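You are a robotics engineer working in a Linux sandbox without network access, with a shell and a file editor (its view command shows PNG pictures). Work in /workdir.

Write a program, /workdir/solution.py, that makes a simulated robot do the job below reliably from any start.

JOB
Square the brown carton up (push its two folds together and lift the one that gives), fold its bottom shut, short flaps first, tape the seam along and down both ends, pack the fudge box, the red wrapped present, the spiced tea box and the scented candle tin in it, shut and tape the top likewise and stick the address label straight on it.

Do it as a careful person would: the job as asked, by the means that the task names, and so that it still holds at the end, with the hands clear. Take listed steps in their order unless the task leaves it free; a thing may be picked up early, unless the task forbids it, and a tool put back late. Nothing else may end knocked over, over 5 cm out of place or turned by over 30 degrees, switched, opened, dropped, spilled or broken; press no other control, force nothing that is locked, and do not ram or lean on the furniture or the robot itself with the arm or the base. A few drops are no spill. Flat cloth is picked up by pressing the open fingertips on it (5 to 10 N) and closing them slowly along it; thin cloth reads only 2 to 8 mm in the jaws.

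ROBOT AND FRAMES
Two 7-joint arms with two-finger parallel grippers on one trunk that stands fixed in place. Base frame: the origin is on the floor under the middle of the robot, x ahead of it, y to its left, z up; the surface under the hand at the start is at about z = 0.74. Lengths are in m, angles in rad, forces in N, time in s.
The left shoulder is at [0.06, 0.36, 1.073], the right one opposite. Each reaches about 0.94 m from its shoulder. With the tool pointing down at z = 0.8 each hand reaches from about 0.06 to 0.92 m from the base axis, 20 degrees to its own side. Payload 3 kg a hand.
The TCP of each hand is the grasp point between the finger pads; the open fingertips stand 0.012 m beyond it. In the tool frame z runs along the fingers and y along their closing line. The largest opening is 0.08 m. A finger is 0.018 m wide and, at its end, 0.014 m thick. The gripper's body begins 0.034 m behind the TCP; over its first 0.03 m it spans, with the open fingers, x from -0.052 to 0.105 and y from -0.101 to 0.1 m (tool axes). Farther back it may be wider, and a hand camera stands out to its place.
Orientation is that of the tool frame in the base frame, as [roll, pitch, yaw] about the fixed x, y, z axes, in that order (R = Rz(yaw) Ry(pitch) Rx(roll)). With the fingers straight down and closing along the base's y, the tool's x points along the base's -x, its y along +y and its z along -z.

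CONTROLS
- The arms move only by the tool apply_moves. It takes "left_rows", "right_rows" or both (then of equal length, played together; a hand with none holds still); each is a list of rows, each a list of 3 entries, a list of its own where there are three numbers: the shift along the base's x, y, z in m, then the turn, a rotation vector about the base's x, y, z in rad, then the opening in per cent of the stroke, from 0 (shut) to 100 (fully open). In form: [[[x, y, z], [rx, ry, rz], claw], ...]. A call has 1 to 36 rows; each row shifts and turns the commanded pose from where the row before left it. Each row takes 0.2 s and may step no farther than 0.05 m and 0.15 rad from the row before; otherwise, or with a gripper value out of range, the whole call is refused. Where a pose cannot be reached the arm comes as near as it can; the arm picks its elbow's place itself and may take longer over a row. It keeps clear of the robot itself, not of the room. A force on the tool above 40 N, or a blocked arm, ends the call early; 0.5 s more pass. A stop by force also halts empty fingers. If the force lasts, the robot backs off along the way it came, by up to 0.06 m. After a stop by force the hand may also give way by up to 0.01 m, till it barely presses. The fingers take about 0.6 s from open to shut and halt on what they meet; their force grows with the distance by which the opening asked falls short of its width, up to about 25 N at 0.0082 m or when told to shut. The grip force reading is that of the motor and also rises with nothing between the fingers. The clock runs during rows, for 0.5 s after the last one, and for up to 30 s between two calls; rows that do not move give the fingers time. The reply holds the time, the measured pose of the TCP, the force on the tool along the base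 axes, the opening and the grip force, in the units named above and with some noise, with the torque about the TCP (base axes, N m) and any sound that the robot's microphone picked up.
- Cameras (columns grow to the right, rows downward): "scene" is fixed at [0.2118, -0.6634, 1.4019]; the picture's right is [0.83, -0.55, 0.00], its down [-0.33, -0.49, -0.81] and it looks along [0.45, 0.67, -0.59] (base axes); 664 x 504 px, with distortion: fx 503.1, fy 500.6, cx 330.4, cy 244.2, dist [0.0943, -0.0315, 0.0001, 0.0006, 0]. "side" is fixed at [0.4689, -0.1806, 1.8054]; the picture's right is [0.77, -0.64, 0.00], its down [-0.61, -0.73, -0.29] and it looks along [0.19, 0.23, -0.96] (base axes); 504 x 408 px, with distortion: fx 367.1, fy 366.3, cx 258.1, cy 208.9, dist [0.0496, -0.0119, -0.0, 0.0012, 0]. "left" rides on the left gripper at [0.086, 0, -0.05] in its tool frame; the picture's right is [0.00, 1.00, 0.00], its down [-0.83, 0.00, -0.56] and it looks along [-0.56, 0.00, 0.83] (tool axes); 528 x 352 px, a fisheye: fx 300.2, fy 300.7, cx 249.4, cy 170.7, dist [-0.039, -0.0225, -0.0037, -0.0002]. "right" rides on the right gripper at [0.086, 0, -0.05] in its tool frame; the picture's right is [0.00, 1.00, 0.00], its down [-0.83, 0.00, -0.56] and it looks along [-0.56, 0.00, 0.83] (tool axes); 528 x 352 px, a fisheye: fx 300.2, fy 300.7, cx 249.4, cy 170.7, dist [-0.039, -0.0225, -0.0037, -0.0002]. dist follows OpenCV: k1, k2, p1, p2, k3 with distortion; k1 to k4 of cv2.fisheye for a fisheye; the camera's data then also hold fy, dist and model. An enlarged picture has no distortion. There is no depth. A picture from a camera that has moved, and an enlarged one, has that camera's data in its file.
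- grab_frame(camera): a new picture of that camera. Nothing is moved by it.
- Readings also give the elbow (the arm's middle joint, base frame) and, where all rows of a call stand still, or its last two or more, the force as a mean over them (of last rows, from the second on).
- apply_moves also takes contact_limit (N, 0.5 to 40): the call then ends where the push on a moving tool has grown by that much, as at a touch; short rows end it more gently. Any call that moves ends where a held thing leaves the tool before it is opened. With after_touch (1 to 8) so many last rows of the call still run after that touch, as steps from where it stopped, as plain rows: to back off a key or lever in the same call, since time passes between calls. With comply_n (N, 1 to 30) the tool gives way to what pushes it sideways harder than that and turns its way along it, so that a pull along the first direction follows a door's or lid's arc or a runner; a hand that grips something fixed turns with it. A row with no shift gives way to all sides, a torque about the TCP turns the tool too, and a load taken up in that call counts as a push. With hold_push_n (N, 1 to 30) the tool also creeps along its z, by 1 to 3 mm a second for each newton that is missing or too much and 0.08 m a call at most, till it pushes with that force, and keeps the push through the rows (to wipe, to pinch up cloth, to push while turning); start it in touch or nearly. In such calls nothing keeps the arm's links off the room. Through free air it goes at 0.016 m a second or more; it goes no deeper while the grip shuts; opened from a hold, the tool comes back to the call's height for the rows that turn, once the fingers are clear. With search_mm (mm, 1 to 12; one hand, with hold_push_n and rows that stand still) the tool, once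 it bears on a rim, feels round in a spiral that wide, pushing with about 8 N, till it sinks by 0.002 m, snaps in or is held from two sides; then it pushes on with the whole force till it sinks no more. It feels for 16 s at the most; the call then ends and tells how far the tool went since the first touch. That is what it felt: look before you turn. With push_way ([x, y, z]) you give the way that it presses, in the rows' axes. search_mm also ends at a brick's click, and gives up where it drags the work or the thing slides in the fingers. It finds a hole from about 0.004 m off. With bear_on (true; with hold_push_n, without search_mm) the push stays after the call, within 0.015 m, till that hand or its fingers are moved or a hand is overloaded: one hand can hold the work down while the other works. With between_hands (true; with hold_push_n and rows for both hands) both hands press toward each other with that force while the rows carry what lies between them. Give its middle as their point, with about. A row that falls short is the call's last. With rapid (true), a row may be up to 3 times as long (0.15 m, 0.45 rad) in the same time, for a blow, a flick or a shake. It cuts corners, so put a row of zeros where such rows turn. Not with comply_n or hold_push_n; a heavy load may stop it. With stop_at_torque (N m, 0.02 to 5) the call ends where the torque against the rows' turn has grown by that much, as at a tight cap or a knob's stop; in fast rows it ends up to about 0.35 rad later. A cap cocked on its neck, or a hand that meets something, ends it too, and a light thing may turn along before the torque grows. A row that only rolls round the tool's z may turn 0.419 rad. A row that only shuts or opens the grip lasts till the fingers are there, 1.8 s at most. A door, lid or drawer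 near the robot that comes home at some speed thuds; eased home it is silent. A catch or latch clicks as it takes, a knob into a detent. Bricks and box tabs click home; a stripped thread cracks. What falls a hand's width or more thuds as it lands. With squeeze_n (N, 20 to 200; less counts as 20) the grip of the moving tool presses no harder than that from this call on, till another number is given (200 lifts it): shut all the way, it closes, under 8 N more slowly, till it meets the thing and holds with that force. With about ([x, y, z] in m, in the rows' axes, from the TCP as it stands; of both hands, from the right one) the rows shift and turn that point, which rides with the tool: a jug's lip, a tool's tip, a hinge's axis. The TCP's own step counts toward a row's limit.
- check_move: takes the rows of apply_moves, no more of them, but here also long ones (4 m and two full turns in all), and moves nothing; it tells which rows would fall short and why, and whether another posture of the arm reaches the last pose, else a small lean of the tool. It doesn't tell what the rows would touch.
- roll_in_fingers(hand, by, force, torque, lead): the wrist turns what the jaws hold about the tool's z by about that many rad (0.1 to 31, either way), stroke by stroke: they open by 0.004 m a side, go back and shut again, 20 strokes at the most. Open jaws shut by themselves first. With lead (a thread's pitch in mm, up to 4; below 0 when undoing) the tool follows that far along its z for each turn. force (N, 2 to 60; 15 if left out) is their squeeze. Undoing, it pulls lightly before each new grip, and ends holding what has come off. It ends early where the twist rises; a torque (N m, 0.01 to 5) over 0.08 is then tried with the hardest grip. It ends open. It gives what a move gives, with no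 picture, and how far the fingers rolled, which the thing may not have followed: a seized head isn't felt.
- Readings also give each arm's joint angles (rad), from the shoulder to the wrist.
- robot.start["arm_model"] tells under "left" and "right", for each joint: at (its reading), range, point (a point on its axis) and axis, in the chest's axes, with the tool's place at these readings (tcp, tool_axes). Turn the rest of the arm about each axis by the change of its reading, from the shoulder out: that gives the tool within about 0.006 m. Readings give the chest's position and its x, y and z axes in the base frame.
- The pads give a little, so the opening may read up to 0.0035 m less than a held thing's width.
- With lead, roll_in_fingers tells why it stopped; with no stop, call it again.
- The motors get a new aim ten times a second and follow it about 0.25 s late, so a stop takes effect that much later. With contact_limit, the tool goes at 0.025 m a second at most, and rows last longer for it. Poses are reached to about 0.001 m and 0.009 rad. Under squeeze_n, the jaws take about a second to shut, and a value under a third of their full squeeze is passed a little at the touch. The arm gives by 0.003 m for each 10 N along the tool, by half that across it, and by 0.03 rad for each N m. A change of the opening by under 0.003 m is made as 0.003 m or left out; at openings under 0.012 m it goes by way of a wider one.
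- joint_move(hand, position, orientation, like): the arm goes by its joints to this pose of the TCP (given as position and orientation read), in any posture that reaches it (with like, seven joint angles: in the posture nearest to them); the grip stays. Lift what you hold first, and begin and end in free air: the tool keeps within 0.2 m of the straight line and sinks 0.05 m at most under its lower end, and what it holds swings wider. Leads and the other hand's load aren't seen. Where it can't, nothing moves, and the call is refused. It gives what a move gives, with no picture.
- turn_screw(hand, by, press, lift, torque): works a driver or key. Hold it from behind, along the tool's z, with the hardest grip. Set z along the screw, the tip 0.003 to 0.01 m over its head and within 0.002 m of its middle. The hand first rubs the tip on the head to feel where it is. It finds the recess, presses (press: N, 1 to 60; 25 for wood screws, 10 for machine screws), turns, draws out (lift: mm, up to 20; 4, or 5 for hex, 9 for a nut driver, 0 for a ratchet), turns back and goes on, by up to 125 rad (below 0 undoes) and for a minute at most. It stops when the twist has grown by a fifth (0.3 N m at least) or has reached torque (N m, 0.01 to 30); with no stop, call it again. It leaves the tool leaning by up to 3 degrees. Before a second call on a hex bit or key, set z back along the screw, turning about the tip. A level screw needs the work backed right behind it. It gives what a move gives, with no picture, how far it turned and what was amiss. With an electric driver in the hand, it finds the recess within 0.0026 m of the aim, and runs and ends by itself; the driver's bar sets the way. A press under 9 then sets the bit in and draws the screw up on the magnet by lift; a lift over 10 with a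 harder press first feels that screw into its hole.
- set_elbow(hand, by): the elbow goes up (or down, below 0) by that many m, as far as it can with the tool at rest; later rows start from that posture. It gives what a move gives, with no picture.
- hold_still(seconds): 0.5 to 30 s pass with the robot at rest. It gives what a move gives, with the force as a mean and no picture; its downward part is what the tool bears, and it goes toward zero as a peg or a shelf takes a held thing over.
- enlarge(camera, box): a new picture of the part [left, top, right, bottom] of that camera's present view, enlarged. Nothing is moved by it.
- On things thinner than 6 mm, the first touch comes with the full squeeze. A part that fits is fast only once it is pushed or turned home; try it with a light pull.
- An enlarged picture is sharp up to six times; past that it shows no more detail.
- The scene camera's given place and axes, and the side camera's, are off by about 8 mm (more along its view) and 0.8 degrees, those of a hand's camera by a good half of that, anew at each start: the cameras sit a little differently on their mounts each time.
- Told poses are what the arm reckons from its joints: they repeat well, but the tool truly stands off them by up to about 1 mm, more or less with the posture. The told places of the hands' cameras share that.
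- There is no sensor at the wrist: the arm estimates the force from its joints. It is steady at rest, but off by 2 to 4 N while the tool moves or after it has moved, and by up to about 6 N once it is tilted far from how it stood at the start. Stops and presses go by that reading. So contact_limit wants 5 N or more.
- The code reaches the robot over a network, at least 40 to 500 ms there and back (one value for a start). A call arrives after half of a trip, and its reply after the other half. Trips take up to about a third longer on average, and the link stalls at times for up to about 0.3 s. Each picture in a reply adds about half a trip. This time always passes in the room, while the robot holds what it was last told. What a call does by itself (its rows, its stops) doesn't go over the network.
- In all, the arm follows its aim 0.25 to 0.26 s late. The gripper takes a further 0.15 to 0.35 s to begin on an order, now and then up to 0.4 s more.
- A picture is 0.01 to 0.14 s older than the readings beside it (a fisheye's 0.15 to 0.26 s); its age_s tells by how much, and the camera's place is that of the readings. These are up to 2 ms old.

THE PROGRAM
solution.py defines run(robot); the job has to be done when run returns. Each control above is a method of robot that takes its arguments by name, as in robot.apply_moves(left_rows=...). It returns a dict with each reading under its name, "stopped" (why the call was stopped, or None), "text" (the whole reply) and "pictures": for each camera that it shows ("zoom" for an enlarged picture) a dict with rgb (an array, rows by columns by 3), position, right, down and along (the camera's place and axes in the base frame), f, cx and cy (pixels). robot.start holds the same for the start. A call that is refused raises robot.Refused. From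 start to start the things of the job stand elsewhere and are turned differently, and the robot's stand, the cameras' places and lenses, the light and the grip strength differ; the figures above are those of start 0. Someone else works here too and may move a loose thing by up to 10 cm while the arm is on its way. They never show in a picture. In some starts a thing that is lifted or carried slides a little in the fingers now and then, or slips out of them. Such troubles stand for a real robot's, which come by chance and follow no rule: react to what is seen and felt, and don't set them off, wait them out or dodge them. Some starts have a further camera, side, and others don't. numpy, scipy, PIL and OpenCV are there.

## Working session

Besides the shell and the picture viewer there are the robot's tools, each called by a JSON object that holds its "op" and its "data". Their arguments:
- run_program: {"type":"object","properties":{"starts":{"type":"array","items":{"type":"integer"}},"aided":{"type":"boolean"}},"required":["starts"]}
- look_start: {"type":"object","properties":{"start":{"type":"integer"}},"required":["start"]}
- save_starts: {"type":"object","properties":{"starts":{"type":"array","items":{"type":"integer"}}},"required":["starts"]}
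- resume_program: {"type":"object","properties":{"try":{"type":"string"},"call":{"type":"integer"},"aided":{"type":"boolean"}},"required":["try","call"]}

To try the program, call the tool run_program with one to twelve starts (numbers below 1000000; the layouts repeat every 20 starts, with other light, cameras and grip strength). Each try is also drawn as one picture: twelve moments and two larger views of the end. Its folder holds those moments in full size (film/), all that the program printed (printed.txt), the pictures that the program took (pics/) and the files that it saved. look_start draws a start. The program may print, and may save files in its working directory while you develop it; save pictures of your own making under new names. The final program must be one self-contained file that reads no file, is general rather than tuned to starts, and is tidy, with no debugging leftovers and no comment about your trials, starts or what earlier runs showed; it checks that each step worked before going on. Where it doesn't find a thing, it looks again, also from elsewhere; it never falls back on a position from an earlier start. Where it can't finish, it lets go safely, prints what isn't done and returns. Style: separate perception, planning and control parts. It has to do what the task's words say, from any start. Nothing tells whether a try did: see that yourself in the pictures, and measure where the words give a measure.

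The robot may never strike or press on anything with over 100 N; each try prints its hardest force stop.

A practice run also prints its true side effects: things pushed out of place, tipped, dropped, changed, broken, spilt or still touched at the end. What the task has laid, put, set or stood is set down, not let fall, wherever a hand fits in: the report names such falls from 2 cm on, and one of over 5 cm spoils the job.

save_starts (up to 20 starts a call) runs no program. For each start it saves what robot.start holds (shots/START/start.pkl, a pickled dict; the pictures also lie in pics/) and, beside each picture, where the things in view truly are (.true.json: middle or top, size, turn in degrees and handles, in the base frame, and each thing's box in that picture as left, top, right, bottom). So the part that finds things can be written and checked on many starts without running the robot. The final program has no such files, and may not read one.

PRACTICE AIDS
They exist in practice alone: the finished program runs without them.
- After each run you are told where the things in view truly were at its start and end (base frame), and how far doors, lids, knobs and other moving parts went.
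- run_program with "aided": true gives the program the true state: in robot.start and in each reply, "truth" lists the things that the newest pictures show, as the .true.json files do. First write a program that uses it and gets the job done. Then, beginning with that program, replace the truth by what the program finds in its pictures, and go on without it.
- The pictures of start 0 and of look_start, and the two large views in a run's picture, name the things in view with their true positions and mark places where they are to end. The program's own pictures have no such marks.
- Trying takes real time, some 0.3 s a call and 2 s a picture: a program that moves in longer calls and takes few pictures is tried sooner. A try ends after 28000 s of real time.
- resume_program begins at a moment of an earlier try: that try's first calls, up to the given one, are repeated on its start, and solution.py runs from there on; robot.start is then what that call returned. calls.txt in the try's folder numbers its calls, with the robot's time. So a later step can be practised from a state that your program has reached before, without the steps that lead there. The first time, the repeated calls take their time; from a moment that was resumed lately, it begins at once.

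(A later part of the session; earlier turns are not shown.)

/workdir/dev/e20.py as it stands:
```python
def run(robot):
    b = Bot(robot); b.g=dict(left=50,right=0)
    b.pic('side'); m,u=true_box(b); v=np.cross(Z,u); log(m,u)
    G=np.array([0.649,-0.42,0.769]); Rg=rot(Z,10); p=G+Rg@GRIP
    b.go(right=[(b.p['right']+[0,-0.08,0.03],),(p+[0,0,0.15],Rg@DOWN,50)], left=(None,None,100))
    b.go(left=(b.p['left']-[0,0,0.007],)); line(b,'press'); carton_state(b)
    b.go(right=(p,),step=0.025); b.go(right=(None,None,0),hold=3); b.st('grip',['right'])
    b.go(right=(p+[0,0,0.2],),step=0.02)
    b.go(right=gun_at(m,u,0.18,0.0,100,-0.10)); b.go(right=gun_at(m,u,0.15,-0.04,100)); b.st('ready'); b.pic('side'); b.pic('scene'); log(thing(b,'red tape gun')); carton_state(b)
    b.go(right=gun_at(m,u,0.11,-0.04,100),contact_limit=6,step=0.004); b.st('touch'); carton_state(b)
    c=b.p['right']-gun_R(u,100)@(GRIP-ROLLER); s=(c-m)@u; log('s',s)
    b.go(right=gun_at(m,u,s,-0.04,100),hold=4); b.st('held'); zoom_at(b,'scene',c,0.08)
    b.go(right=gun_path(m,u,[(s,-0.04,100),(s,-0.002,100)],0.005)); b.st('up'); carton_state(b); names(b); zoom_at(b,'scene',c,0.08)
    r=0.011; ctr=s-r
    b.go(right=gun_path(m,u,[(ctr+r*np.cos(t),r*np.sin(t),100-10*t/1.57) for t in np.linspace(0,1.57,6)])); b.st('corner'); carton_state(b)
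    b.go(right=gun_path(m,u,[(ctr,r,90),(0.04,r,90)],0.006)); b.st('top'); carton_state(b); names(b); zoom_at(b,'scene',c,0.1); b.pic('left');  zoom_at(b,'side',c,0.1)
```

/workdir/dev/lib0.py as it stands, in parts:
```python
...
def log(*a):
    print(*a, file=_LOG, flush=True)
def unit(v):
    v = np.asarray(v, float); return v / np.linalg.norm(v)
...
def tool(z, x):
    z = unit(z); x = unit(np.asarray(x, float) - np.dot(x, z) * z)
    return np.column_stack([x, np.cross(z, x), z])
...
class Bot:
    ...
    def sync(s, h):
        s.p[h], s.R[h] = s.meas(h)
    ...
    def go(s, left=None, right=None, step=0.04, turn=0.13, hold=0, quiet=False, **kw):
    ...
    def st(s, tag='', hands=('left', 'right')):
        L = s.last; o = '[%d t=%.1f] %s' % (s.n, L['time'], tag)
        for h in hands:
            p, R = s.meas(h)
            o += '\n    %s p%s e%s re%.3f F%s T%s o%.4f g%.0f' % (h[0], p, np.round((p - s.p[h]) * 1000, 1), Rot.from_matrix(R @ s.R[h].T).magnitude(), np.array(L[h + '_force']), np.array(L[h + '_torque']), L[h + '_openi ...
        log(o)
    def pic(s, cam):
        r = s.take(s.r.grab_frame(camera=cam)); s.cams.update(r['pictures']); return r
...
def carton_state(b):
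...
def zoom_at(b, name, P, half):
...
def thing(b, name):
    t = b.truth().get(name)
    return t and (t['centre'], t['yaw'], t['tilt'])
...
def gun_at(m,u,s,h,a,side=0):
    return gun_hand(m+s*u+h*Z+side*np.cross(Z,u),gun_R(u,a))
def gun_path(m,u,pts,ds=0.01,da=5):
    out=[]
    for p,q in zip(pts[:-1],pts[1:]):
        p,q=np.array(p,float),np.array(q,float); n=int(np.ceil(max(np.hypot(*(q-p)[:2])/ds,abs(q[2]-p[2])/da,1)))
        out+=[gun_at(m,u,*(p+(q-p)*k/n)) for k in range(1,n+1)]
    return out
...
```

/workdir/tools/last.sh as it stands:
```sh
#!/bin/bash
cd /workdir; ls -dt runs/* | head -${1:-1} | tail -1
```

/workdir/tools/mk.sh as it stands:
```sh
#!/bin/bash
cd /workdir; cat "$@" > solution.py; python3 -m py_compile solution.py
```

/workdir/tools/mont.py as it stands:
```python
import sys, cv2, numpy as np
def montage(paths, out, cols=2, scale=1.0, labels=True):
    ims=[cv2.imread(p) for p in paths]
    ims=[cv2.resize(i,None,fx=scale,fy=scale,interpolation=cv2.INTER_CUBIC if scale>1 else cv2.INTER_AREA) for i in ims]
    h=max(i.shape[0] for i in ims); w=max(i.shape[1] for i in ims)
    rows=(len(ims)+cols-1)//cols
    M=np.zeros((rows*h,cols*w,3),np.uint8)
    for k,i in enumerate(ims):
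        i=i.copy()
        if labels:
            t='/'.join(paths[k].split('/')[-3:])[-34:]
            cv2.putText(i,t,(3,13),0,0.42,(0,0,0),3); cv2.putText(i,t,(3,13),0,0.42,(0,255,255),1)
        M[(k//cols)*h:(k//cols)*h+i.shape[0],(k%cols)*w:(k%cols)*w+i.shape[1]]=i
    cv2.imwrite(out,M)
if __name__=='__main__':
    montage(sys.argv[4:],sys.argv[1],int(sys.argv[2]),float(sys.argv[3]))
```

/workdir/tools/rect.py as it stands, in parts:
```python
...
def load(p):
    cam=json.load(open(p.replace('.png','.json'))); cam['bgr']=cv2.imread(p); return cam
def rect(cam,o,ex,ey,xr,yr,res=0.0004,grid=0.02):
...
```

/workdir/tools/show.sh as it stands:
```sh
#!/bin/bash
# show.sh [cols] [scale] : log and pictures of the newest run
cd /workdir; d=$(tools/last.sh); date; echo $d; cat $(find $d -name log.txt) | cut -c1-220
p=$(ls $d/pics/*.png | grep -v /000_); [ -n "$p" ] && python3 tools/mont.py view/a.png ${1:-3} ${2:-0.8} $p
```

View /workdir/view/a.png

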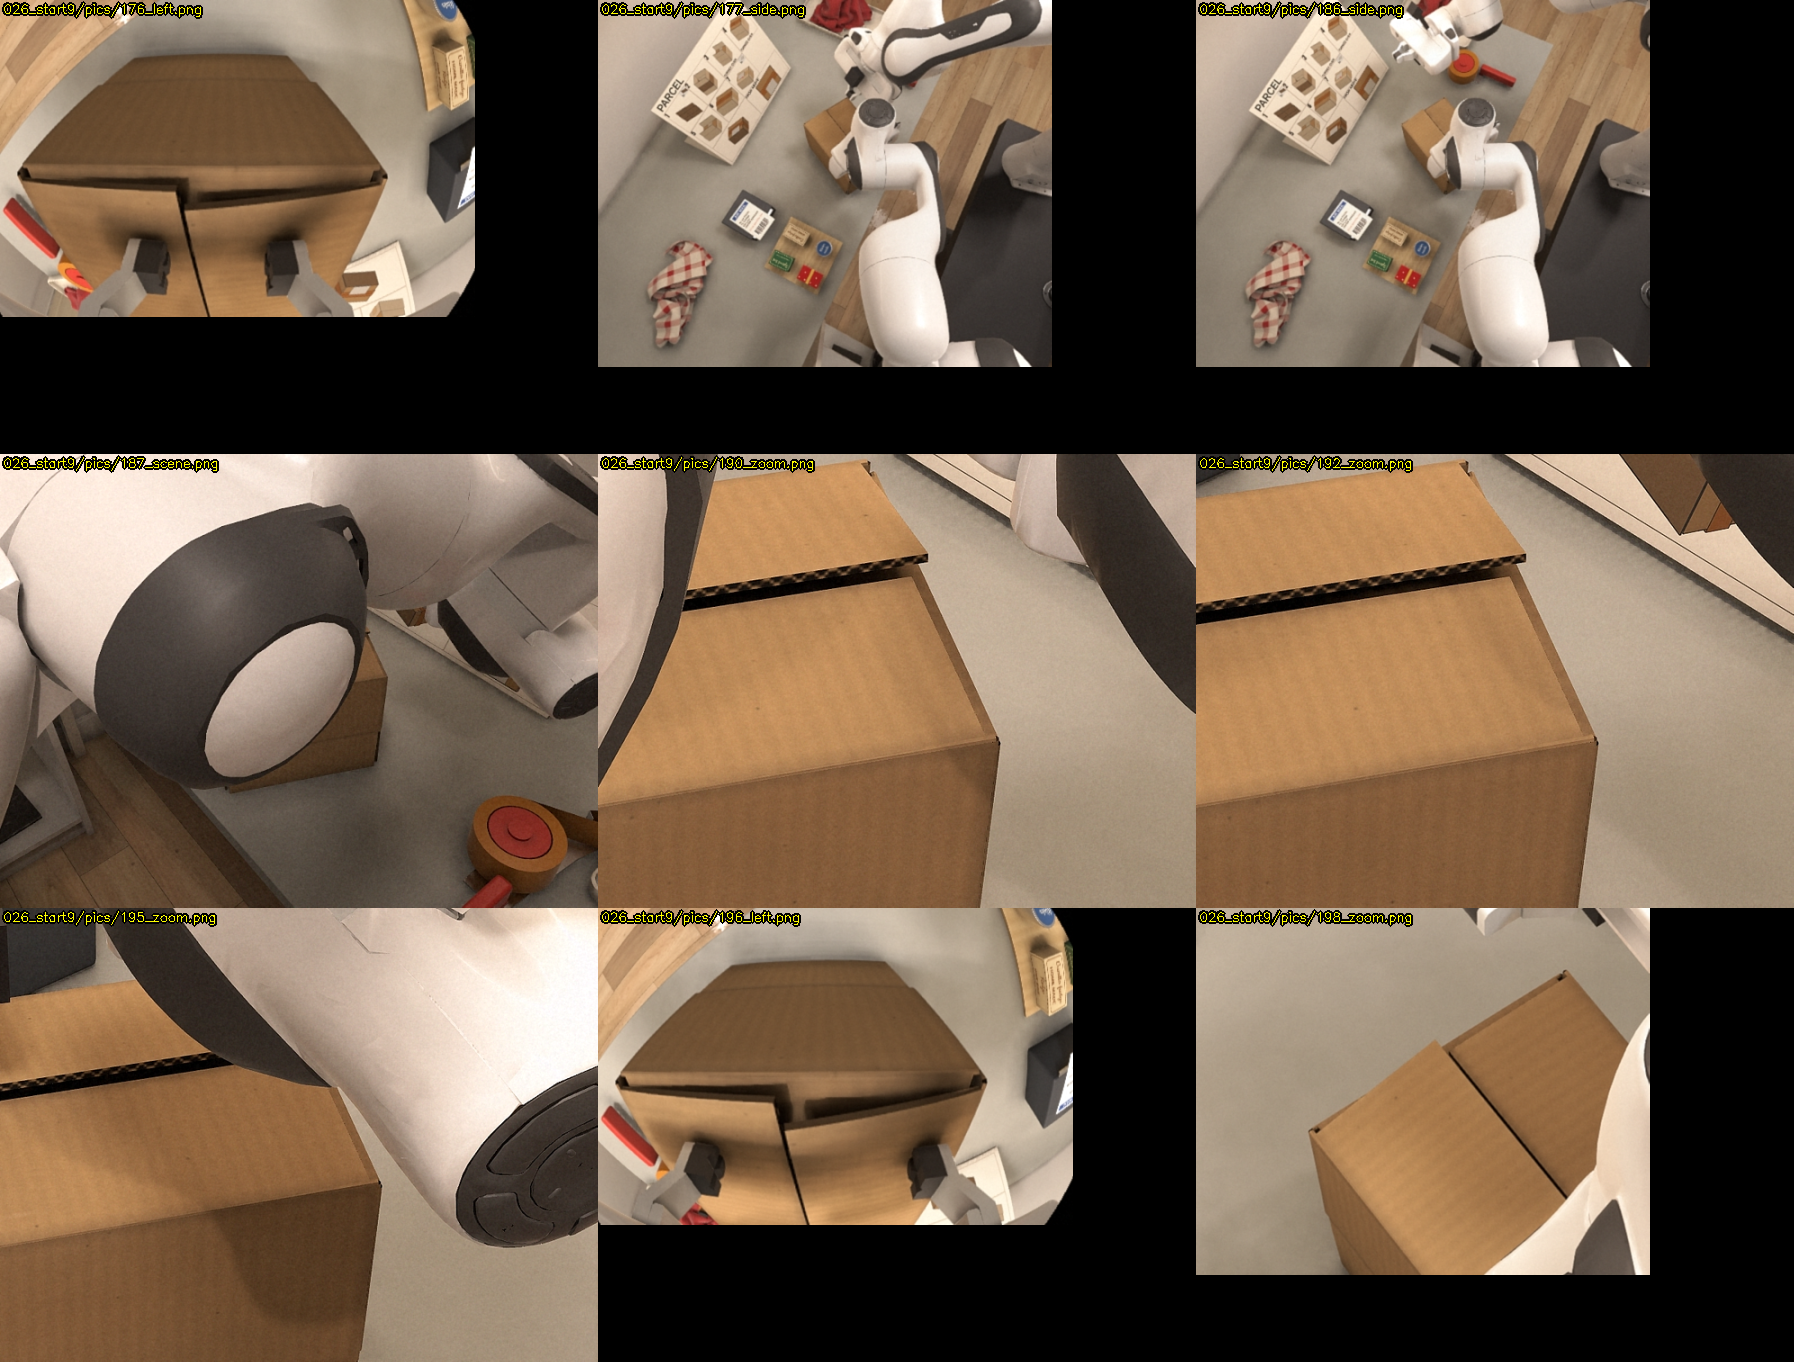

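```bash
cd /workdir; ls runs/026_start9/pics | head -30; cat tools/rect.py; python3 - <<'EOF'
import json
for f in ('shots/9/pics/000_side.true.json','shots/9/pics/000_scene.true.json'):
    T=json.load(open(f))
    T=T if isinstance(T,list) else T.get('things',T)
    print(len(T),[t for t in T if 'tape' in t['name']])
EOF
python3 tools/mont.py view/a.png 2 1.6 shots/9/pics/000_side.png runs/026_start9/pics/186_side.png
```

```text
176_left.json
176_left.png
177_side.json
177_side.png
186_side.json
186_side.png
187_scene.json
187_scene.png
190_zoom.json
190_zoom.png
192_zoom.json
192_zoom.png
195_zoom.json
195_zoom.png
196_left.json
196_left.png
198_zoom.json
198_zoom.png
import json, cv2, numpy as np, sys
sys.path.insert(0,'/workdir/tools')
src=open('/workdir/dev/lib0.py').read().replace("_LOG = open('log.txt', 'w')","_LOG=sys.stdout")
exec(src)
def load(p):
    cam=json.load(open(p.replace('.png','.json'))); cam['bgr']=cv2.imread(p); return cam
def rect(cam,o,ex,ey,xr,yr,res=0.0004,grid=0.02):
    xs=np.arange(xr[0],xr[1],res); ys=np.arange(yr[1],yr[0],-res)
    P=np.asarray(o)+xs[None,:,None]*np.asarray(ex)+ys[:,None,None]*np.asarray(ey)
    uv=project(cam,P.reshape(-1,3)).reshape(len(ys),len(xs),2).astype(np.float32)
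    im=cv2.remap(cam['bgr'],uv[...,0],uv[...,1],cv2.INTER_CUBIC)
    if grid:
        ov=im.copy()
        for g in np.arange(np.ceil(xr[0]/grid)*grid,xr[1],grid):
            c=int((g-xr[0])/res); cv2.line(ov,(c,0),(c,im.shape[0]),(255,255,0),1); cv2.putText(im,'%d'%round(g*1000),(c+1,10),0,0.35,(0,0,0),1);cv2.putText(ov,'%d'%round(g*1000),(c+1,10),0,0.35,(0,0,0),1)
        for g in np.arange(np.ceil(yr[0]/grid)*grid,yr[1],grid):
            r=int((yr[1]-g)/res); cv2.line(ov,(0,r),(im.shape[1],r),(255,255,0),1); cv2.putText(im,'%d'%round(g*1000),(1,r-1),0,0.35,(0,0,0),1);cv2.putText(ov,'%d'%round(g*1000),(1,r-1),0,0.35,(0,0,0),1)
        im=cv2.addWeighted(im,0.7,ov,0.3,0)
    return im
16 []
16 []
```

View /workdir/view/a.png

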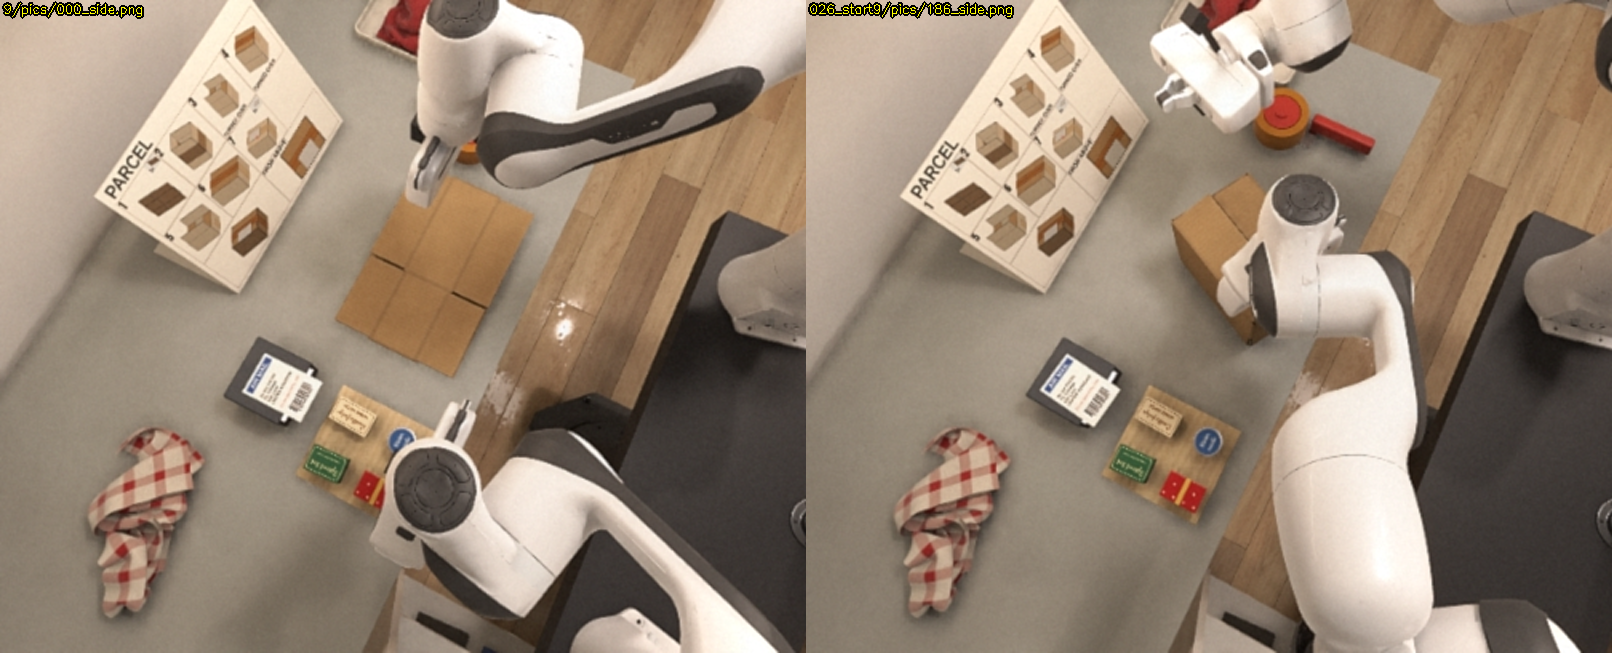

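```bash
cd /workdir; python3 - <<'EOF'
exec(open('tools/rect.py').read())
ims=[]
for p in ('runs/026_start9/pics/186_side.png','runs/026_start9/pics/187_scene.png','shots/9/pics/000_scene.png','runs/012_start9/pics/'+sorted(f for f in __import__('os').listdir('runs/012_start9/pics') if f.endswith('scene.png'))[0]):
    ims.append(rect(load(p),[0,0,0.78],X,Y,(0.46,0.82),(-0.54,-0.34),0.0005))
cv2.imwrite('view/a.png',np.vstack([np.hstack(ims[:2]),np.hstack(ims[2:])]))
EOF
ls runs/026_start9/film; cat runs/026_start9/calls.txt | tail -21 | head -7
```

```text
00_226s.png
01_239s.png
02_239s.png
03_253s.png
04_266s.png
05_266s.png
06_281s.png
07_281s.png
08_289s.png
09_304s.png
10_304s.png
11_306s.png
133 266.9 s grab_frame
134 267.7 s grab_frame
135 271.8 s apply_moves
136 273.0 s apply_moves
137 275.3 s apply_moves
138 277.7 s apply_moves
139 280.6 s apply_moves
```

View /workdir/view/a.png

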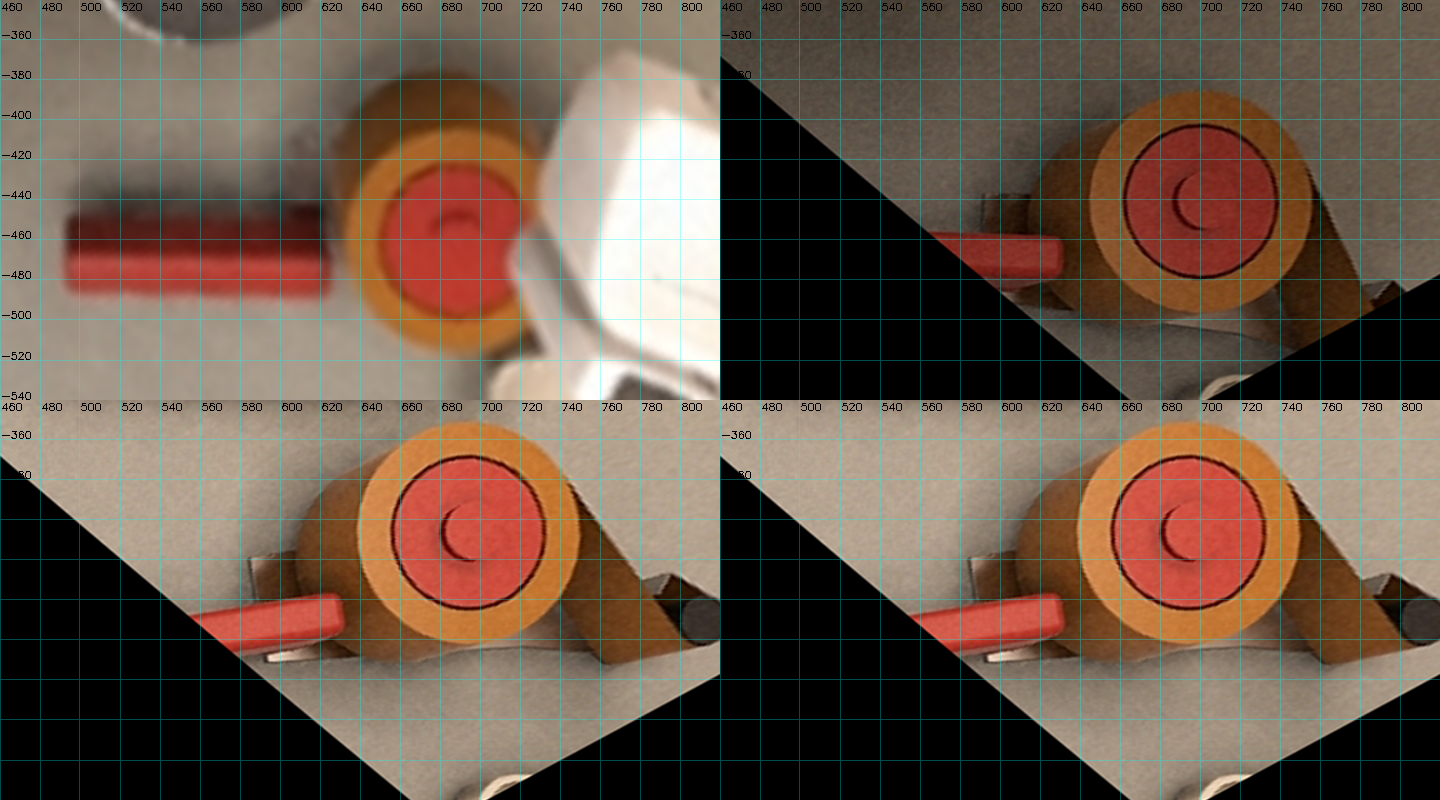

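```bash
cd /workdir; sed -i 's/G=np.array(\[0.649,-0.42,0.769\]); Rg=rot(Z,10)/G=np.array([0.6536,-0.4455,0.769]); Rg=rot(Z,-2)/; s/b.go(right=(p,),step=0.025)/b.go(right=(p+[0,0,0.05],)); b.go(right=(p,),step=0.01)/' dev/e20.py; sed -i "s/zoom_at(b,'scene',c,0.08)/zoom_at(b,'side',c,0.08)/; s/b.pic('left');  //; s/b.pic('side'); b.pic('scene');/b.pic('side');/" dev/e20.py; tools/mk.sh dev/lib0.py dev/e20.py
```

```text
(no output)
```

{"op": "resume_program", "data": {"try": "025_start9", "call": 133, "aided": true}}

```text
start 9: the program ran to its end; ended at 306 s after 20 calls; force stops 0; side effects: parcel back bottom is still touched; parcel front bottom is still touched; tape gun is still touched; picture: runs/027_start9/film.png
truly, at the start (base frame, m): brown carton middle [0.624, -0.055, 0.742], turned -90.0 degrees; fudge box middle [0.627, 0.199, 0.761], turned -2.0 degrees; brown carton inside top [0.579, -0.055, 0.818], turned -90.0 degrees; red wrapped present middle [0.529, 0.293, 0.763], turned 0.0 degrees; spiced tea box middle [0.629, 0.291, 0.765], turned 3.0 degrees; scented candle tin middle [0.529, 0.199, 0.764], turned -90.0 degrees; address label middle [0.753, 0.21, 0.815], turned -90.0 degrees; brown carton back wall middle [0.624, -0.205, 0.751], turned to 178.0 degrees (shut 90.0, open 0.0); brown carton back top flap middle [0.713, -0.205, 0.751], turned to 0.0 degrees (shut 90.0, open 0.0); brown carton right wall middle [0.624, -0.24, 0.744], turned to 2.0 degrees (shut 90.0, open 0.0); brown carton right top flap middle [0.709, -0.24, 0.744], turned to -0.0 degrees (shut 90.0, open 0.0); plywood mat middle [0.579, 0.245, 0.743], turned -90.0 degrees; brown carton back bottom flap middle [0.535, -0.205, 0.751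], turned to 0.0 degrees (shut 90.0, open 0.0); brown carton right bottom flap middle [0.539, -0.24, 0.744], turned to -0.0 degrees (shut 90.0, open 0.0); brown carton front top flap middle [0.713, -0.055, 0.742], turned to 0.0 degrees (shut 90.0, open 0.0); brown carton left wall middle [0.624, -0.02, 0.748], turned to 2.0 degrees (shut 90.0, open 0.0)
truly, at the end (base frame, m): brown carton middle [0.639, -0.043, 0.866], turned 152.0 degrees; fudge box middle [0.627, 0.2, 0.761], turned -2.0 degrees; brown carton inside top [0.603, -0.111, 0.911], turned 152.0 degrees; red wrapped present middle [0.529, 0.293, 0.763], turned 0.0 degrees; spiced tea box middle [0.629, 0.291, 0.765], turned 3.0 degrees; scented candle tin middle [0.529, 0.199, 0.764], turned -90.0 degrees; address label middle [0.763, 0.221, 0.815], turned -97.0 degrees; brown carton right bottom flap middle [0.536, -0.077, 0.914], turned to 89.4 degrees (shut 90.0, open 0.0); red tape gun middle [0.702, -0.16, 1.075], turned -31.0 degrees; brown carton right wall middle [0.503, -0.058, 0.866], turned to 88.6 degrees (shut 90.0, open 0.0); brown carton front bottom flap middle [0.622, -0.076, 0.927], turned to 75.1 degrees (shut 90.0, open 0.0); brown carton back bottom flap middle [0.582, -0.144, 0.922], turned to 83.3 degrees (shut 90.0, open 0.0); brown carton back wall middle [0.564, -0.178, 0.866], turned to 91.4 degrees (shut 90.0, open 0.0); brown carton left bottom flap middle [0.667, -0.144, 0.914], turned to 89.1 degrees (shut 90.0, open 0.0); brown carton right top flap middle [0.503, -0.058, 0.782], turned to 0.4 degrees (shut 90.0, open 0.0); brown carton front top flap middle [0.638, -0.045, 0.778], turned to 2.0 degrees (shut 90.0, open 0.0)
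truly, parts that move: brown carton back wall turns from 90 (shut) to 0 (open) degrees: 178 at the start, 91.4 to 178 on the way, 91.4 at the end; brown carton back top flap turns from 90 (shut) to 0 (open) degrees: 0 at the start, 0 to 0 on the way, 0 at the end; brown carton right wall turns from 90 (shut) to 0 (open) degrees: 2 at the start, 2 to 88.6 on the way, 88.6 at the end; brown carton right top flap turns from 90 (shut) to 0 (open) degrees: -0 at the start, -0 to 0.4 on the way, 0.4 at the end; brown carton back bottom flap turns from 90 (shut) to 0 (open) degrees: 0 at the start, 0 to 90 on the way, 83.3 at the end; brown carton right bottom flap turns from 90 (shut) to 0 (open) degrees: -0 at the start, -0 to 89.7 on the way, 89.4 at the end; brown carton front top flap turns from 90 (shut) to 0 (open) degrees: 0 at the start, 0 to 3.1 on the way, 2 at the end; brown carton left wall turns from 90 (shut) to 0 (open) degrees: 2 at the start, 2 to 87.4 on the way, 87.4 at the end
```

```bash
cd /workdir; tools/show.sh 4 0.7
```

```text
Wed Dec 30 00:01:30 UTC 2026
runs/027_start9
[ 0.6045 -0.108   0.9165] [ 0.891 -0.454 -0.   ]
3 press Fl [0.9, -1.3, 12.9] Fr [-1.1, -1.5, 2.0] [87.4] [0.641, -0.04, 0.866] 90 154.0
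    C[0.641, -0.04, 0.866] yaw154.0 tilt90 bW=92.6 bb=89.7 fb=88.3 ft=3.0 lb=89.7 rW=87.4 rb=89.7 rt=0.4
[6 t=279.1] grip
    r p[ 0.6107 -0.4611  0.7688] e[-0.3 -0.1 -0.2] re0.005 F[-0.1 -1.2  0.6] T[0.13 0.12 0.  ] o0.0220 g33
[9 t=288.8] ready
    l p[ 0.5403 -0.0634  0.9309] e[ 0.4 -0.2  3. ] re0.005 F[ 0.9 -2.1 11. ] T[ 0.33  0.14 -0.06] o0.0790 g0
    r p[ 0.796  -0.2044  1.0504] e[ 0.6  0.9 -0.6] re0.003 F[-5.1 -2.9 -1. ] T[-0.18  0.55 -0.34] o0.0220 g33
([0.804, -0.209, 1.006], 154.0, 90)
    C[0.641, -0.04, 0.866] yaw154.0 tilt90 bW=92.6 bb=90.0 fb=89.2 ft=3.1 lb=89.7 rW=87.4 rb=89.7 rt=0.4
  STOP 11 stopped in row 9 (right hand): the force on the tool changed by as much as was asked; the commanded pose now lies on the row's line, as far along as the tool got
[11 t=292.5] touch
    l p[ 0.54   -0.0644  0.9344] e[ 0.1 -1.2  6.5] re0.008 F[1.9 0.6 7.9] T[ 0.22  0.3  -0.03] o0.0800 g0
    r p[ 0.7701 -0.1924  1.0504] e[0. 0. 0.] re0.000 F[-2.4 -3.  -2.2] T[-0.31  0.17 -0.41] o0.0220 g33
    C[0.641, -0.041, 0.866] yaw154.0 tilt90 bW=92.6 bb=85.3 fb=80.7 ft=2.2 lb=89.5 rW=87.4 rb=89.6 rt=0.4
s 0.12159120622116029
[12 t=294.5] held
    l p[ 0.5399 -0.0644  0.9344] e[ 0.  -1.2  6.5] re0.008 F[1.7 0.5 7.8] T[ 0.23  0.32 -0.03] o0.0800 g0
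    r p[ 0.7707 -0.193   1.0513] e[ 0.6 -0.6  0.3] re0.005 F[ 2.  -1.7 -1.9] T[-0.62 -0.29 -0.41] o0.0221 g33
  NOTE 14 ['heard: rip, rip']
[14 t=297.8] up
    l p[ 0.5399 -0.0644  0.9344] e[ 0.  -1.2  6.5] re0.008 F[1.7 0.7 7.8] T[0.23 0.32 0.  ] o0.0800 g0
    r p[ 0.771  -0.1924  1.0891] e[ 0.9 -0.   0.1] re0.004 F[-0.5 -3.6 -3.4] T[-0.26 -0.38 -0.43] o0.0222 g33
    C[0.641, -0.041, 0.866] yaw154.0 tilt90 bW=92.6 bb=85.3 fb=80.7 ft=2.1 lb=89.5 rW=87.4 rb=89.6 rt=0.4
    [('red tape gun', [0.78, -0.198, 1.045], [0.307, 0.125, 0.058])]
[16 t=300.5] corner
    l p[ 0.5392 -0.0645  0.9355] e[-0.7 -1.3  7.6] re0.008 F[1.2 1.3 8.8] T[0.27 0.24 0.1 ] o0.0800 g0
    r p[ 0.7336 -0.1738  1.1096] e[ 1.2 -0.6 -0.9] re0.011 F[ 2.7 -5.3 -0.4] T[-0.64 -0.4  -0.17] o0.0224 g32
    C[0.639, -0.042, 0.867] yaw153.0 tilt90 bW=91.9 bb=84.7 fb=78.9 ft=2.1 lb=89.3 rW=88.1 rb=89.5 rt=0.4
[17 t=304.0] top
    l p[ 0.5394 -0.0647  0.9367] e[-0.5 -1.5  8.8] re0.012 F[ 0.2  1.7 12.8] T[0.41 0.19 0.11] o0.0800 g0
    r p[ 0.6723 -0.1433  1.1119] e[ 2.8 -2.2  1.4] re0.030 F[ 5.1 -7.   1.3] T[-0.94 -0.91 -0.26] o0.0299 g33
    C[0.639, -0.043, 0.866] yaw152.0 tilt90 bW=91.4 bb=83.3 fb=75.2 ft=2.1 lb=89.1 rW=88.6 rb=89.4 rt=0.4
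    [('red tape gun', [0.702, -0.16, 1.075], [0.307, 0.125, 0.058])]
```

View /workdir/view/a.png

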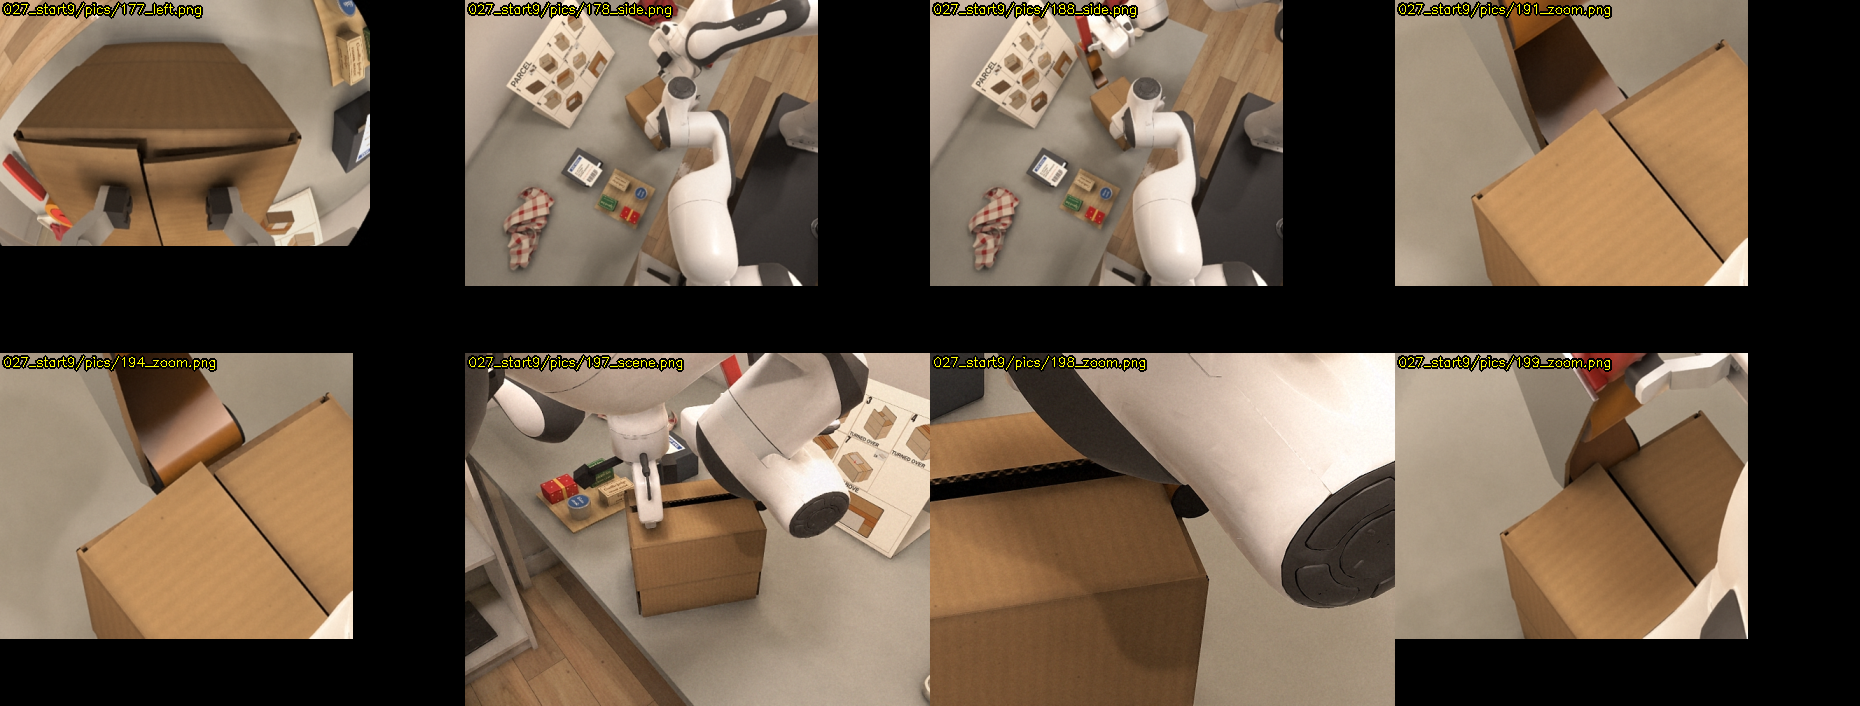

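```bash
cd /workdir; cat > dev/e21.py <<'EOF'
def run(robot):
    b = Bot(robot); b.g=dict(left=100,right=0)
    m,u=np.array([0.6045,-0.108,0.9165]),unit([0.891,-0.454,0]); v=np.cross(Z,u)
    r=b.go(left=(None,),hold=6,hold_push_n=16,bear_on=True); b.st('bear',['left']); b.pic('side'); carton_state(b)
    def S(tag):
        b.st(tag,['right']); log('    Fl',b.last['left_force'],thing(b,'red tape gun')); carton_state(b)
    b.go(right=gun_at(m,u,0.13,-0.04,100),step=0.01,hold=3); S('near')
    s=0.1225
    b.go(right=gun_at(m,u,s,-0.04,100),step=0.002,hold=4); S('held')
    b.go(right=gun_path(m,u,[(s,-0.04,100),(s+0.001,0.004,100)],0.005),hold=3); S('up')
    b.go(right=gun_path(m,u,[(s+0.001,0.004,100),(0.118,0.014,100),(0.108,0.018,97),(0.095,0.016,95)],0.005),hold=3); S('corner'); b.pic('scene')
    b.go(right=gun_path(m,u,[(0.095,0.016,95),(0.09,0.012,95)],0.005),hold=3); S('down')
    b.go(right=gun_path(m,u,[(0.09,0.012,95),(0.05,0.012,95)],0.006),hold=3); S('top')
    b.go(right=gun_path(m,u,[(0.05,0.012,95),(0.01,0.012,95)],0.006),hold=3); S('top2'); c=m+0.07*u; zoom_at(b,'scene',c,0.1); zoom_at(b,'side',c,0.1)
EOF
tools/mk.sh dev/lib0.py dev/e21.py
```

```text
(no output)
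```

{"op": "resume_program", "data": {"try": "027_start9", "call": 142, "aided": true}}

```text
start 9: the program ran to its end; ended at 314 s after 12 calls; force stops 0; side effects: parcel back bottom is still touched; parcel front bottom is still touched; tape gun is still touched; picture: runs/028_start9/film.png
truly, at the start (base frame, m): brown carton middle [0.624, -0.055, 0.742], turned -90.0 degrees; fudge box middle [0.627, 0.199, 0.761], turned -2.0 degrees; brown carton inside top [0.579, -0.055, 0.818], turned -90.0 degrees; red wrapped present middle [0.529, 0.293, 0.763], turned 0.0 degrees; spiced tea box middle [0.629, 0.291, 0.765], turned 3.0 degrees; scented candle tin middle [0.529, 0.199, 0.764], turned -90.0 degrees; address label middle [0.753, 0.21, 0.815], turned -90.0 degrees; brown carton back wall middle [0.624, -0.205, 0.751], turned to 178.0 degrees (shut 90.0, open 0.0); brown carton back top flap middle [0.713, -0.205, 0.751], turned to 0.0 degrees (shut 90.0, open 0.0); brown carton right wall middle [0.624, -0.24, 0.744], turned to 2.0 degrees (shut 90.0, open 0.0); brown carton right top flap middle [0.709, -0.24, 0.744], turned to -0.0 degrees (shut 90.0, open 0.0); plywood mat middle [0.579, 0.245, 0.743], turned -90.0 degrees; brown carton back bottom flap middle [0.535, -0.205, 0.751], turned to 0.0 degrees (shut 90.0, open 0.0); brown carton right bottom flap middle [0.539, -0.24, 0.744], turned to -0.0 degrees (shut 90.0, open 0.0); brown carton front top flap middle [0.713, -0.055, 0.742], turned to 0.0 degrees (shut 90.0, open 0.0); brown carton left wall middle [0.624, -0.02, 0.748], turned to 2.0 degrees (shut 90.0, open 0.0)
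truly, at the end (base frame, m): brown carton middle [0.641, -0.04, 0.866], turned 154.0 degrees; fudge box middle [0.627, 0.2, 0.761], turned -2.0 degrees; brown carton inside top [0.607, -0.109, 0.911], turned 154.0 degrees; red wrapped present middle [0.529, 0.293, 0.763], turned 0.0 degrees; spiced tea box middle [0.629, 0.291, 0.765], turned 3.0 degrees; scented candle tin middle [0.529, 0.199, 0.764], turned -90.0 degrees; address label middle [0.763, 0.221, 0.815], turned -97.0 degrees; brown carton right bottom flap middle [0.537, -0.076, 0.913], turned to 90.0 degrees (shut 90.0, open 0.0); red tape gun middle [0.669, -0.141, 1.067], turned 154.0 degrees; brown carton right wall middle [0.504, -0.057, 0.866], turned to 87.4 degrees (shut 90.0, open 0.0); brown carton front bottom flap middle [0.624, -0.074, 0.917], turned to 90.3 degrees (shut 90.0, open 0.0); brown carton back bottom flap middle [0.584, -0.14, 0.917], turned to 90.3 degrees (shut 90.0, open 0.0); brown carton back wall middle [0.567, -0.174, 0.866], turned to 92.6 degrees (shut 90.0, open 0.0); brown carton left bottom flap middle [0.671, -0.139, 0.913], turned to 90.0 degrees (shut 90.0, open 0.0); brown carton right top flap middle [0.504, -0.057, 0.781], turned to 0.4 degrees (shut 90.0, open 0.0); brown carton front top flap middle [0.64, -0.042, 0.778], turned to 3.1 degrees (shut 90.0, open 0.0)
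truly, parts that move: brown carton back wall turns from 90 (shut) to 0 (open) degrees: 178 at the start, 92.6 to 178 on the way, 92.6 at the end; brown carton back top flap turns from 90 (shut) to 0 (open) degrees: 0 at the start, 0 to 0 on the way, 0 at the end; brown carton right wall turns from 90 (shut) to 0 (open) degrees: 2 at the start, 2 to 87.4 on the way, 87.4 at the end; brown carton right top flap turns from 90 (shut) to 0 (open) degrees: -0 at the start, -0 to 0.4 on the way, 0.4 at the end; brown carton back bottom flap turns from 90 (shut) to 0 (open) degrees: 0 at the start, 0 to 90.3 on the way, 90.3 at the end; brown carton right bottom flap turns from 90 (shut) to 0 (open) degrees: -0 at the start, -0 to 90 on the way, 90 at the end; brown carton front top flap turns from 90 (shut) to 0 (open) degrees: 0 at the start, 0 to 3.1 on the way, 3.1 at the end; brown carton left wall turns from 90 (shut) to 0 (open) degrees: 2 at the start, 2 to 87.4 on the way, 87.4 at the end
```

```bash
cd /workdir; cat > tools/show.sh <<'EOF'
#!/bin/bash
# show.sh [cols] [scale] [last n pictures] : log and pictures of the newest run
cd /workdir; d=$(tools/last.sh); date; echo $d; cat $(find $d -name log.txt) | cut -c1-220
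p=$(ls $d/pics/*.png | grep -v /000_ | sort -V | tail -${3:-12}); [ -n "$p" ] && python3 tools/mont.py view/a.png ${1:-3} ${2:-0.8} $p
EOF
tools/show.sh 3 0.8 3
```

```text
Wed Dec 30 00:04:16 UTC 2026
runs/028_start9
[1 t=291.3] bear
    l p[ 0.5403 -0.0633  0.9305] e[ 0.   0.  -0.4] re0.002 F[-0.4 -0.6 15.8] T[ 0.25  0.22 -0.08] o0.0790 g0
    C[0.641, -0.04, 0.866] yaw154.0 tilt90 bW=92.6 bb=90.3 fb=90.2 ft=3.1 lb=90.0 rW=87.4 rb=90.0 rt=0.4
[3 t=294.3] near
    r p[ 0.7772 -0.1959  1.0509] e[-0.4  0.3 -0.1] re0.005 F[-1.2 -0.4 -1.8] T[-0.17  0.43 -0.18] o0.0220 g33
    Fl [-0.4, -0.5, 15.9] ([0.786, -0.201, 1.007], 154.0, 90)
    C[0.641, -0.04, 0.866] yaw154.0 tilt90 bW=92.6 bb=90.3 fb=90.2 ft=3.1 lb=90.0 rW=87.4 rb=90.0 rt=0.4
[4 t=296.9] held
    r p[ 0.7711 -0.1934  1.0508] e[ 0.2 -0.6 -0.2] re0.014 F[ 0.2 -4.2 -2.1] T[-0.2  -0.11 -0.23] o0.0220 g33
    Fl [-0.7, -0.5, 16.0] ([0.78, -0.198, 1.007], 153.0, 90)
    C[0.641, -0.04, 0.866] yaw154.0 tilt90 bW=92.6 bb=90.3 fb=90.2 ft=3.1 lb=90.0 rW=87.4 rb=90.0 rt=0.4
[5 t=300.4] up
    r p[ 0.7716 -0.1934  1.0947] e[-0.2 -0.1 -0.3] re0.003 F[-4.1 -2.6 -0.8] T[-0.22  0.38 -0.4 ] o0.0220 g33
    Fl [-0.4, -0.7, 15.9] ([0.78, -0.198, 1.05], 154.0, 90)
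    C[0.641, -0.04, 0.866] yaw154.0 tilt90 bW=92.6 bb=90.3 fb=90.3 ft=3.1 lb=90.0 rW=87.4 rb=90.0 rt=0.4
[6 t=303.8] corner
    r p[ 0.7327 -0.1736  1.1116] e[ 0.1 -0.3 -0.3] re0.007 F[-2.9 -0.7 -2. ] T[-0.01  0.34 -0.32] o0.0220 g33
    Fl [-0.4, -0.7, 15.8] ([0.744, -0.18, 1.068], 156.0, 90)
    C[0.641, -0.04, 0.866] yaw154.0 tilt90 bW=92.6 bb=90.3 fb=90.3 ft=3.1 lb=90.0 rW=87.4 rb=90.0 rt=0.4
  NOTE 8 ['heard: rip']
[8 t=306.5] down
    r p[ 0.7277 -0.1713  1.11  ] e[-0.5 -0.3  2.1] re0.007 F[-0.8 -0.9  5.7] T[ 0.04  0.66 -0.2 ] o0.0220 g33
    Fl [0.2, -0.9, 15.6] ([0.739, -0.178, 1.067], 154.0, 90)
    C[0.641, -0.04, 0.866] yaw154.0 tilt90 bW=92.6 bb=90.3 fb=90.3 ft=3.1 lb=90.0 rW=87.4 rb=90.0 rt=0.4
  NOTE 9 ['heard: rip']
[9 t=309.5] top
    r p[ 0.6925 -0.1529  1.1103] e[-0.1 -0.   2.4] re0.006 F[-1.5 -2.5  5.6] T[ 0.12  0.53 -0.13] o0.0220 g33
    Fl [0.2, -1.0, 15.7] ([0.704, -0.159, 1.067], 154.0, 90)
    C[0.641, -0.04, 0.866] yaw154.0 tilt90 bW=92.6 bb=90.3 fb=90.3 ft=3.1 lb=90.0 rW=87.4 rb=90.0 rt=0.4
  NOTE 10 ['heard: rip']
[10 t=312.5] top2
    r p[ 0.6568 -0.1348  1.1102] e[-0.1 -0.1  2.3] re0.006 F[-0.2 -2.5  5.3] T[0.22 0.55 0.01] o0.0220 g33
    Fl [0.2, -1.0, 15.5] ([0.669, -0.141, 1.067], 154.0, 90)
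    C[0.641, -0.04, 0.866] yaw154.0 tilt90 bW=92.6 bb=90.3 fb=90.3 ft=3.1 lb=90.0 rW=87.4 rb=90.0 rt=0.4
```

View /workdir/view/a.png

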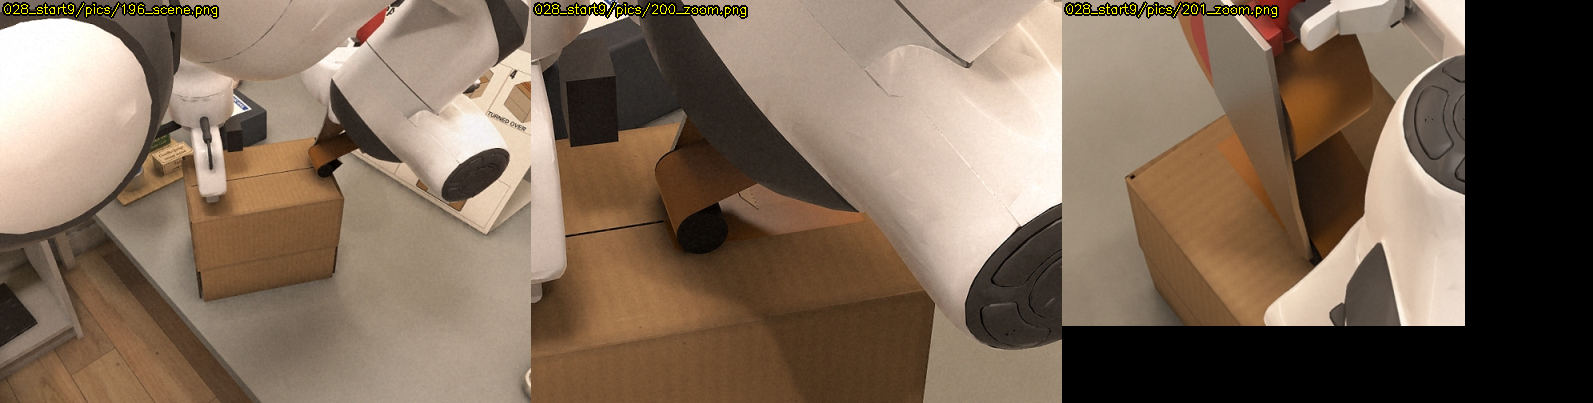

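```bash
cd /workdir; cat > dev/e22.py <<'EOF'
def run(robot):
    b = Bot(robot); b.g=dict(left=100,right=0)
    m,u=np.array([0.6045,-0.108,0.9165]),unit([0.891,-0.454,0]); v=np.cross(Z,u)
    r=b.go(left=(None,),hold=6,hold_push_n=16,bear_on=True); b.sync('left'); b.pic('side')
    def S(tag):
        L=b.last; log(b.n,tag,'Fr',L['right_force'],'T',L['right_torque'],'o',L['right_opening'],'Fl',L['left_force']); carton_state(b)
    def P(pts,ds=0.005,tag='',**k):
        b.go(right=gun_path(m,u,pts,ds),hold=3,**k); S(tag+str(pts[-1]))
    b.go(right=gun_at(m,u,0.13,-0.045,100),step=0.01,hold=3); S('near')
    P([(0.13,-0.045,100),(0.119,-0.045,100)],0.002)
    P([(0.119,-0.045,100),(0.121,-0.035,100),(0.121,-0.002,100)])
    P([(0.121,-0.002,100),(0.120,0.007,100),(0.115,0.013,100),(0.106,0.014,97),(0.095,0.012,95),(0.03,0.012,95)])
    b.go(left=(b.p['left']+[0,0,0.03],)); S('left up')
    l=np.radians(40); w=np.cos(l)*Z+np.sin(l)*v; pin=m+0.058*v+[0,0,0.002]; RP=tool(-w,v)
    b.go(left=(pin+0.03*Z+0.012*w,RP,60)); b.go(left=(pin+0.005*Z+0.012*w,)); b.go(left=(None,),hold=10,hold_push_n=14,bear_on=True,push_way=[0,0,-1]); b.sync('left'); S('pin'); b.st()
    P([(0.03,0.012,95),(-0.06,0.012,85),(-0.105,0.013,60)],0.008)
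    P([(-0.105,0.013,60),(-0.117,0.011,50),(-0.124,0.003,40),(-0.124,-0.01,35)])
    P([(-0.124,-0.01,35),(-0.124,-0.05,35)]); b.pic('scene')
    for a0,a1 in ((35,45),(45,52),(52,58),(58,65)):
        P([(-0.124,-0.05,a0),(-0.124-max(0,a1-51)*0.0004,-0.05,a1)])
    b.pic('scene')
    P([(-0.13,-0.05,65),(-0.16,-0.05,65)]); b.pic('scene'); zoom_at(b,'scene',m-0.11*u,0.1)
EOF
tools/mk.sh dev/lib0.py dev/e22.py
```

```text
(no output)
```

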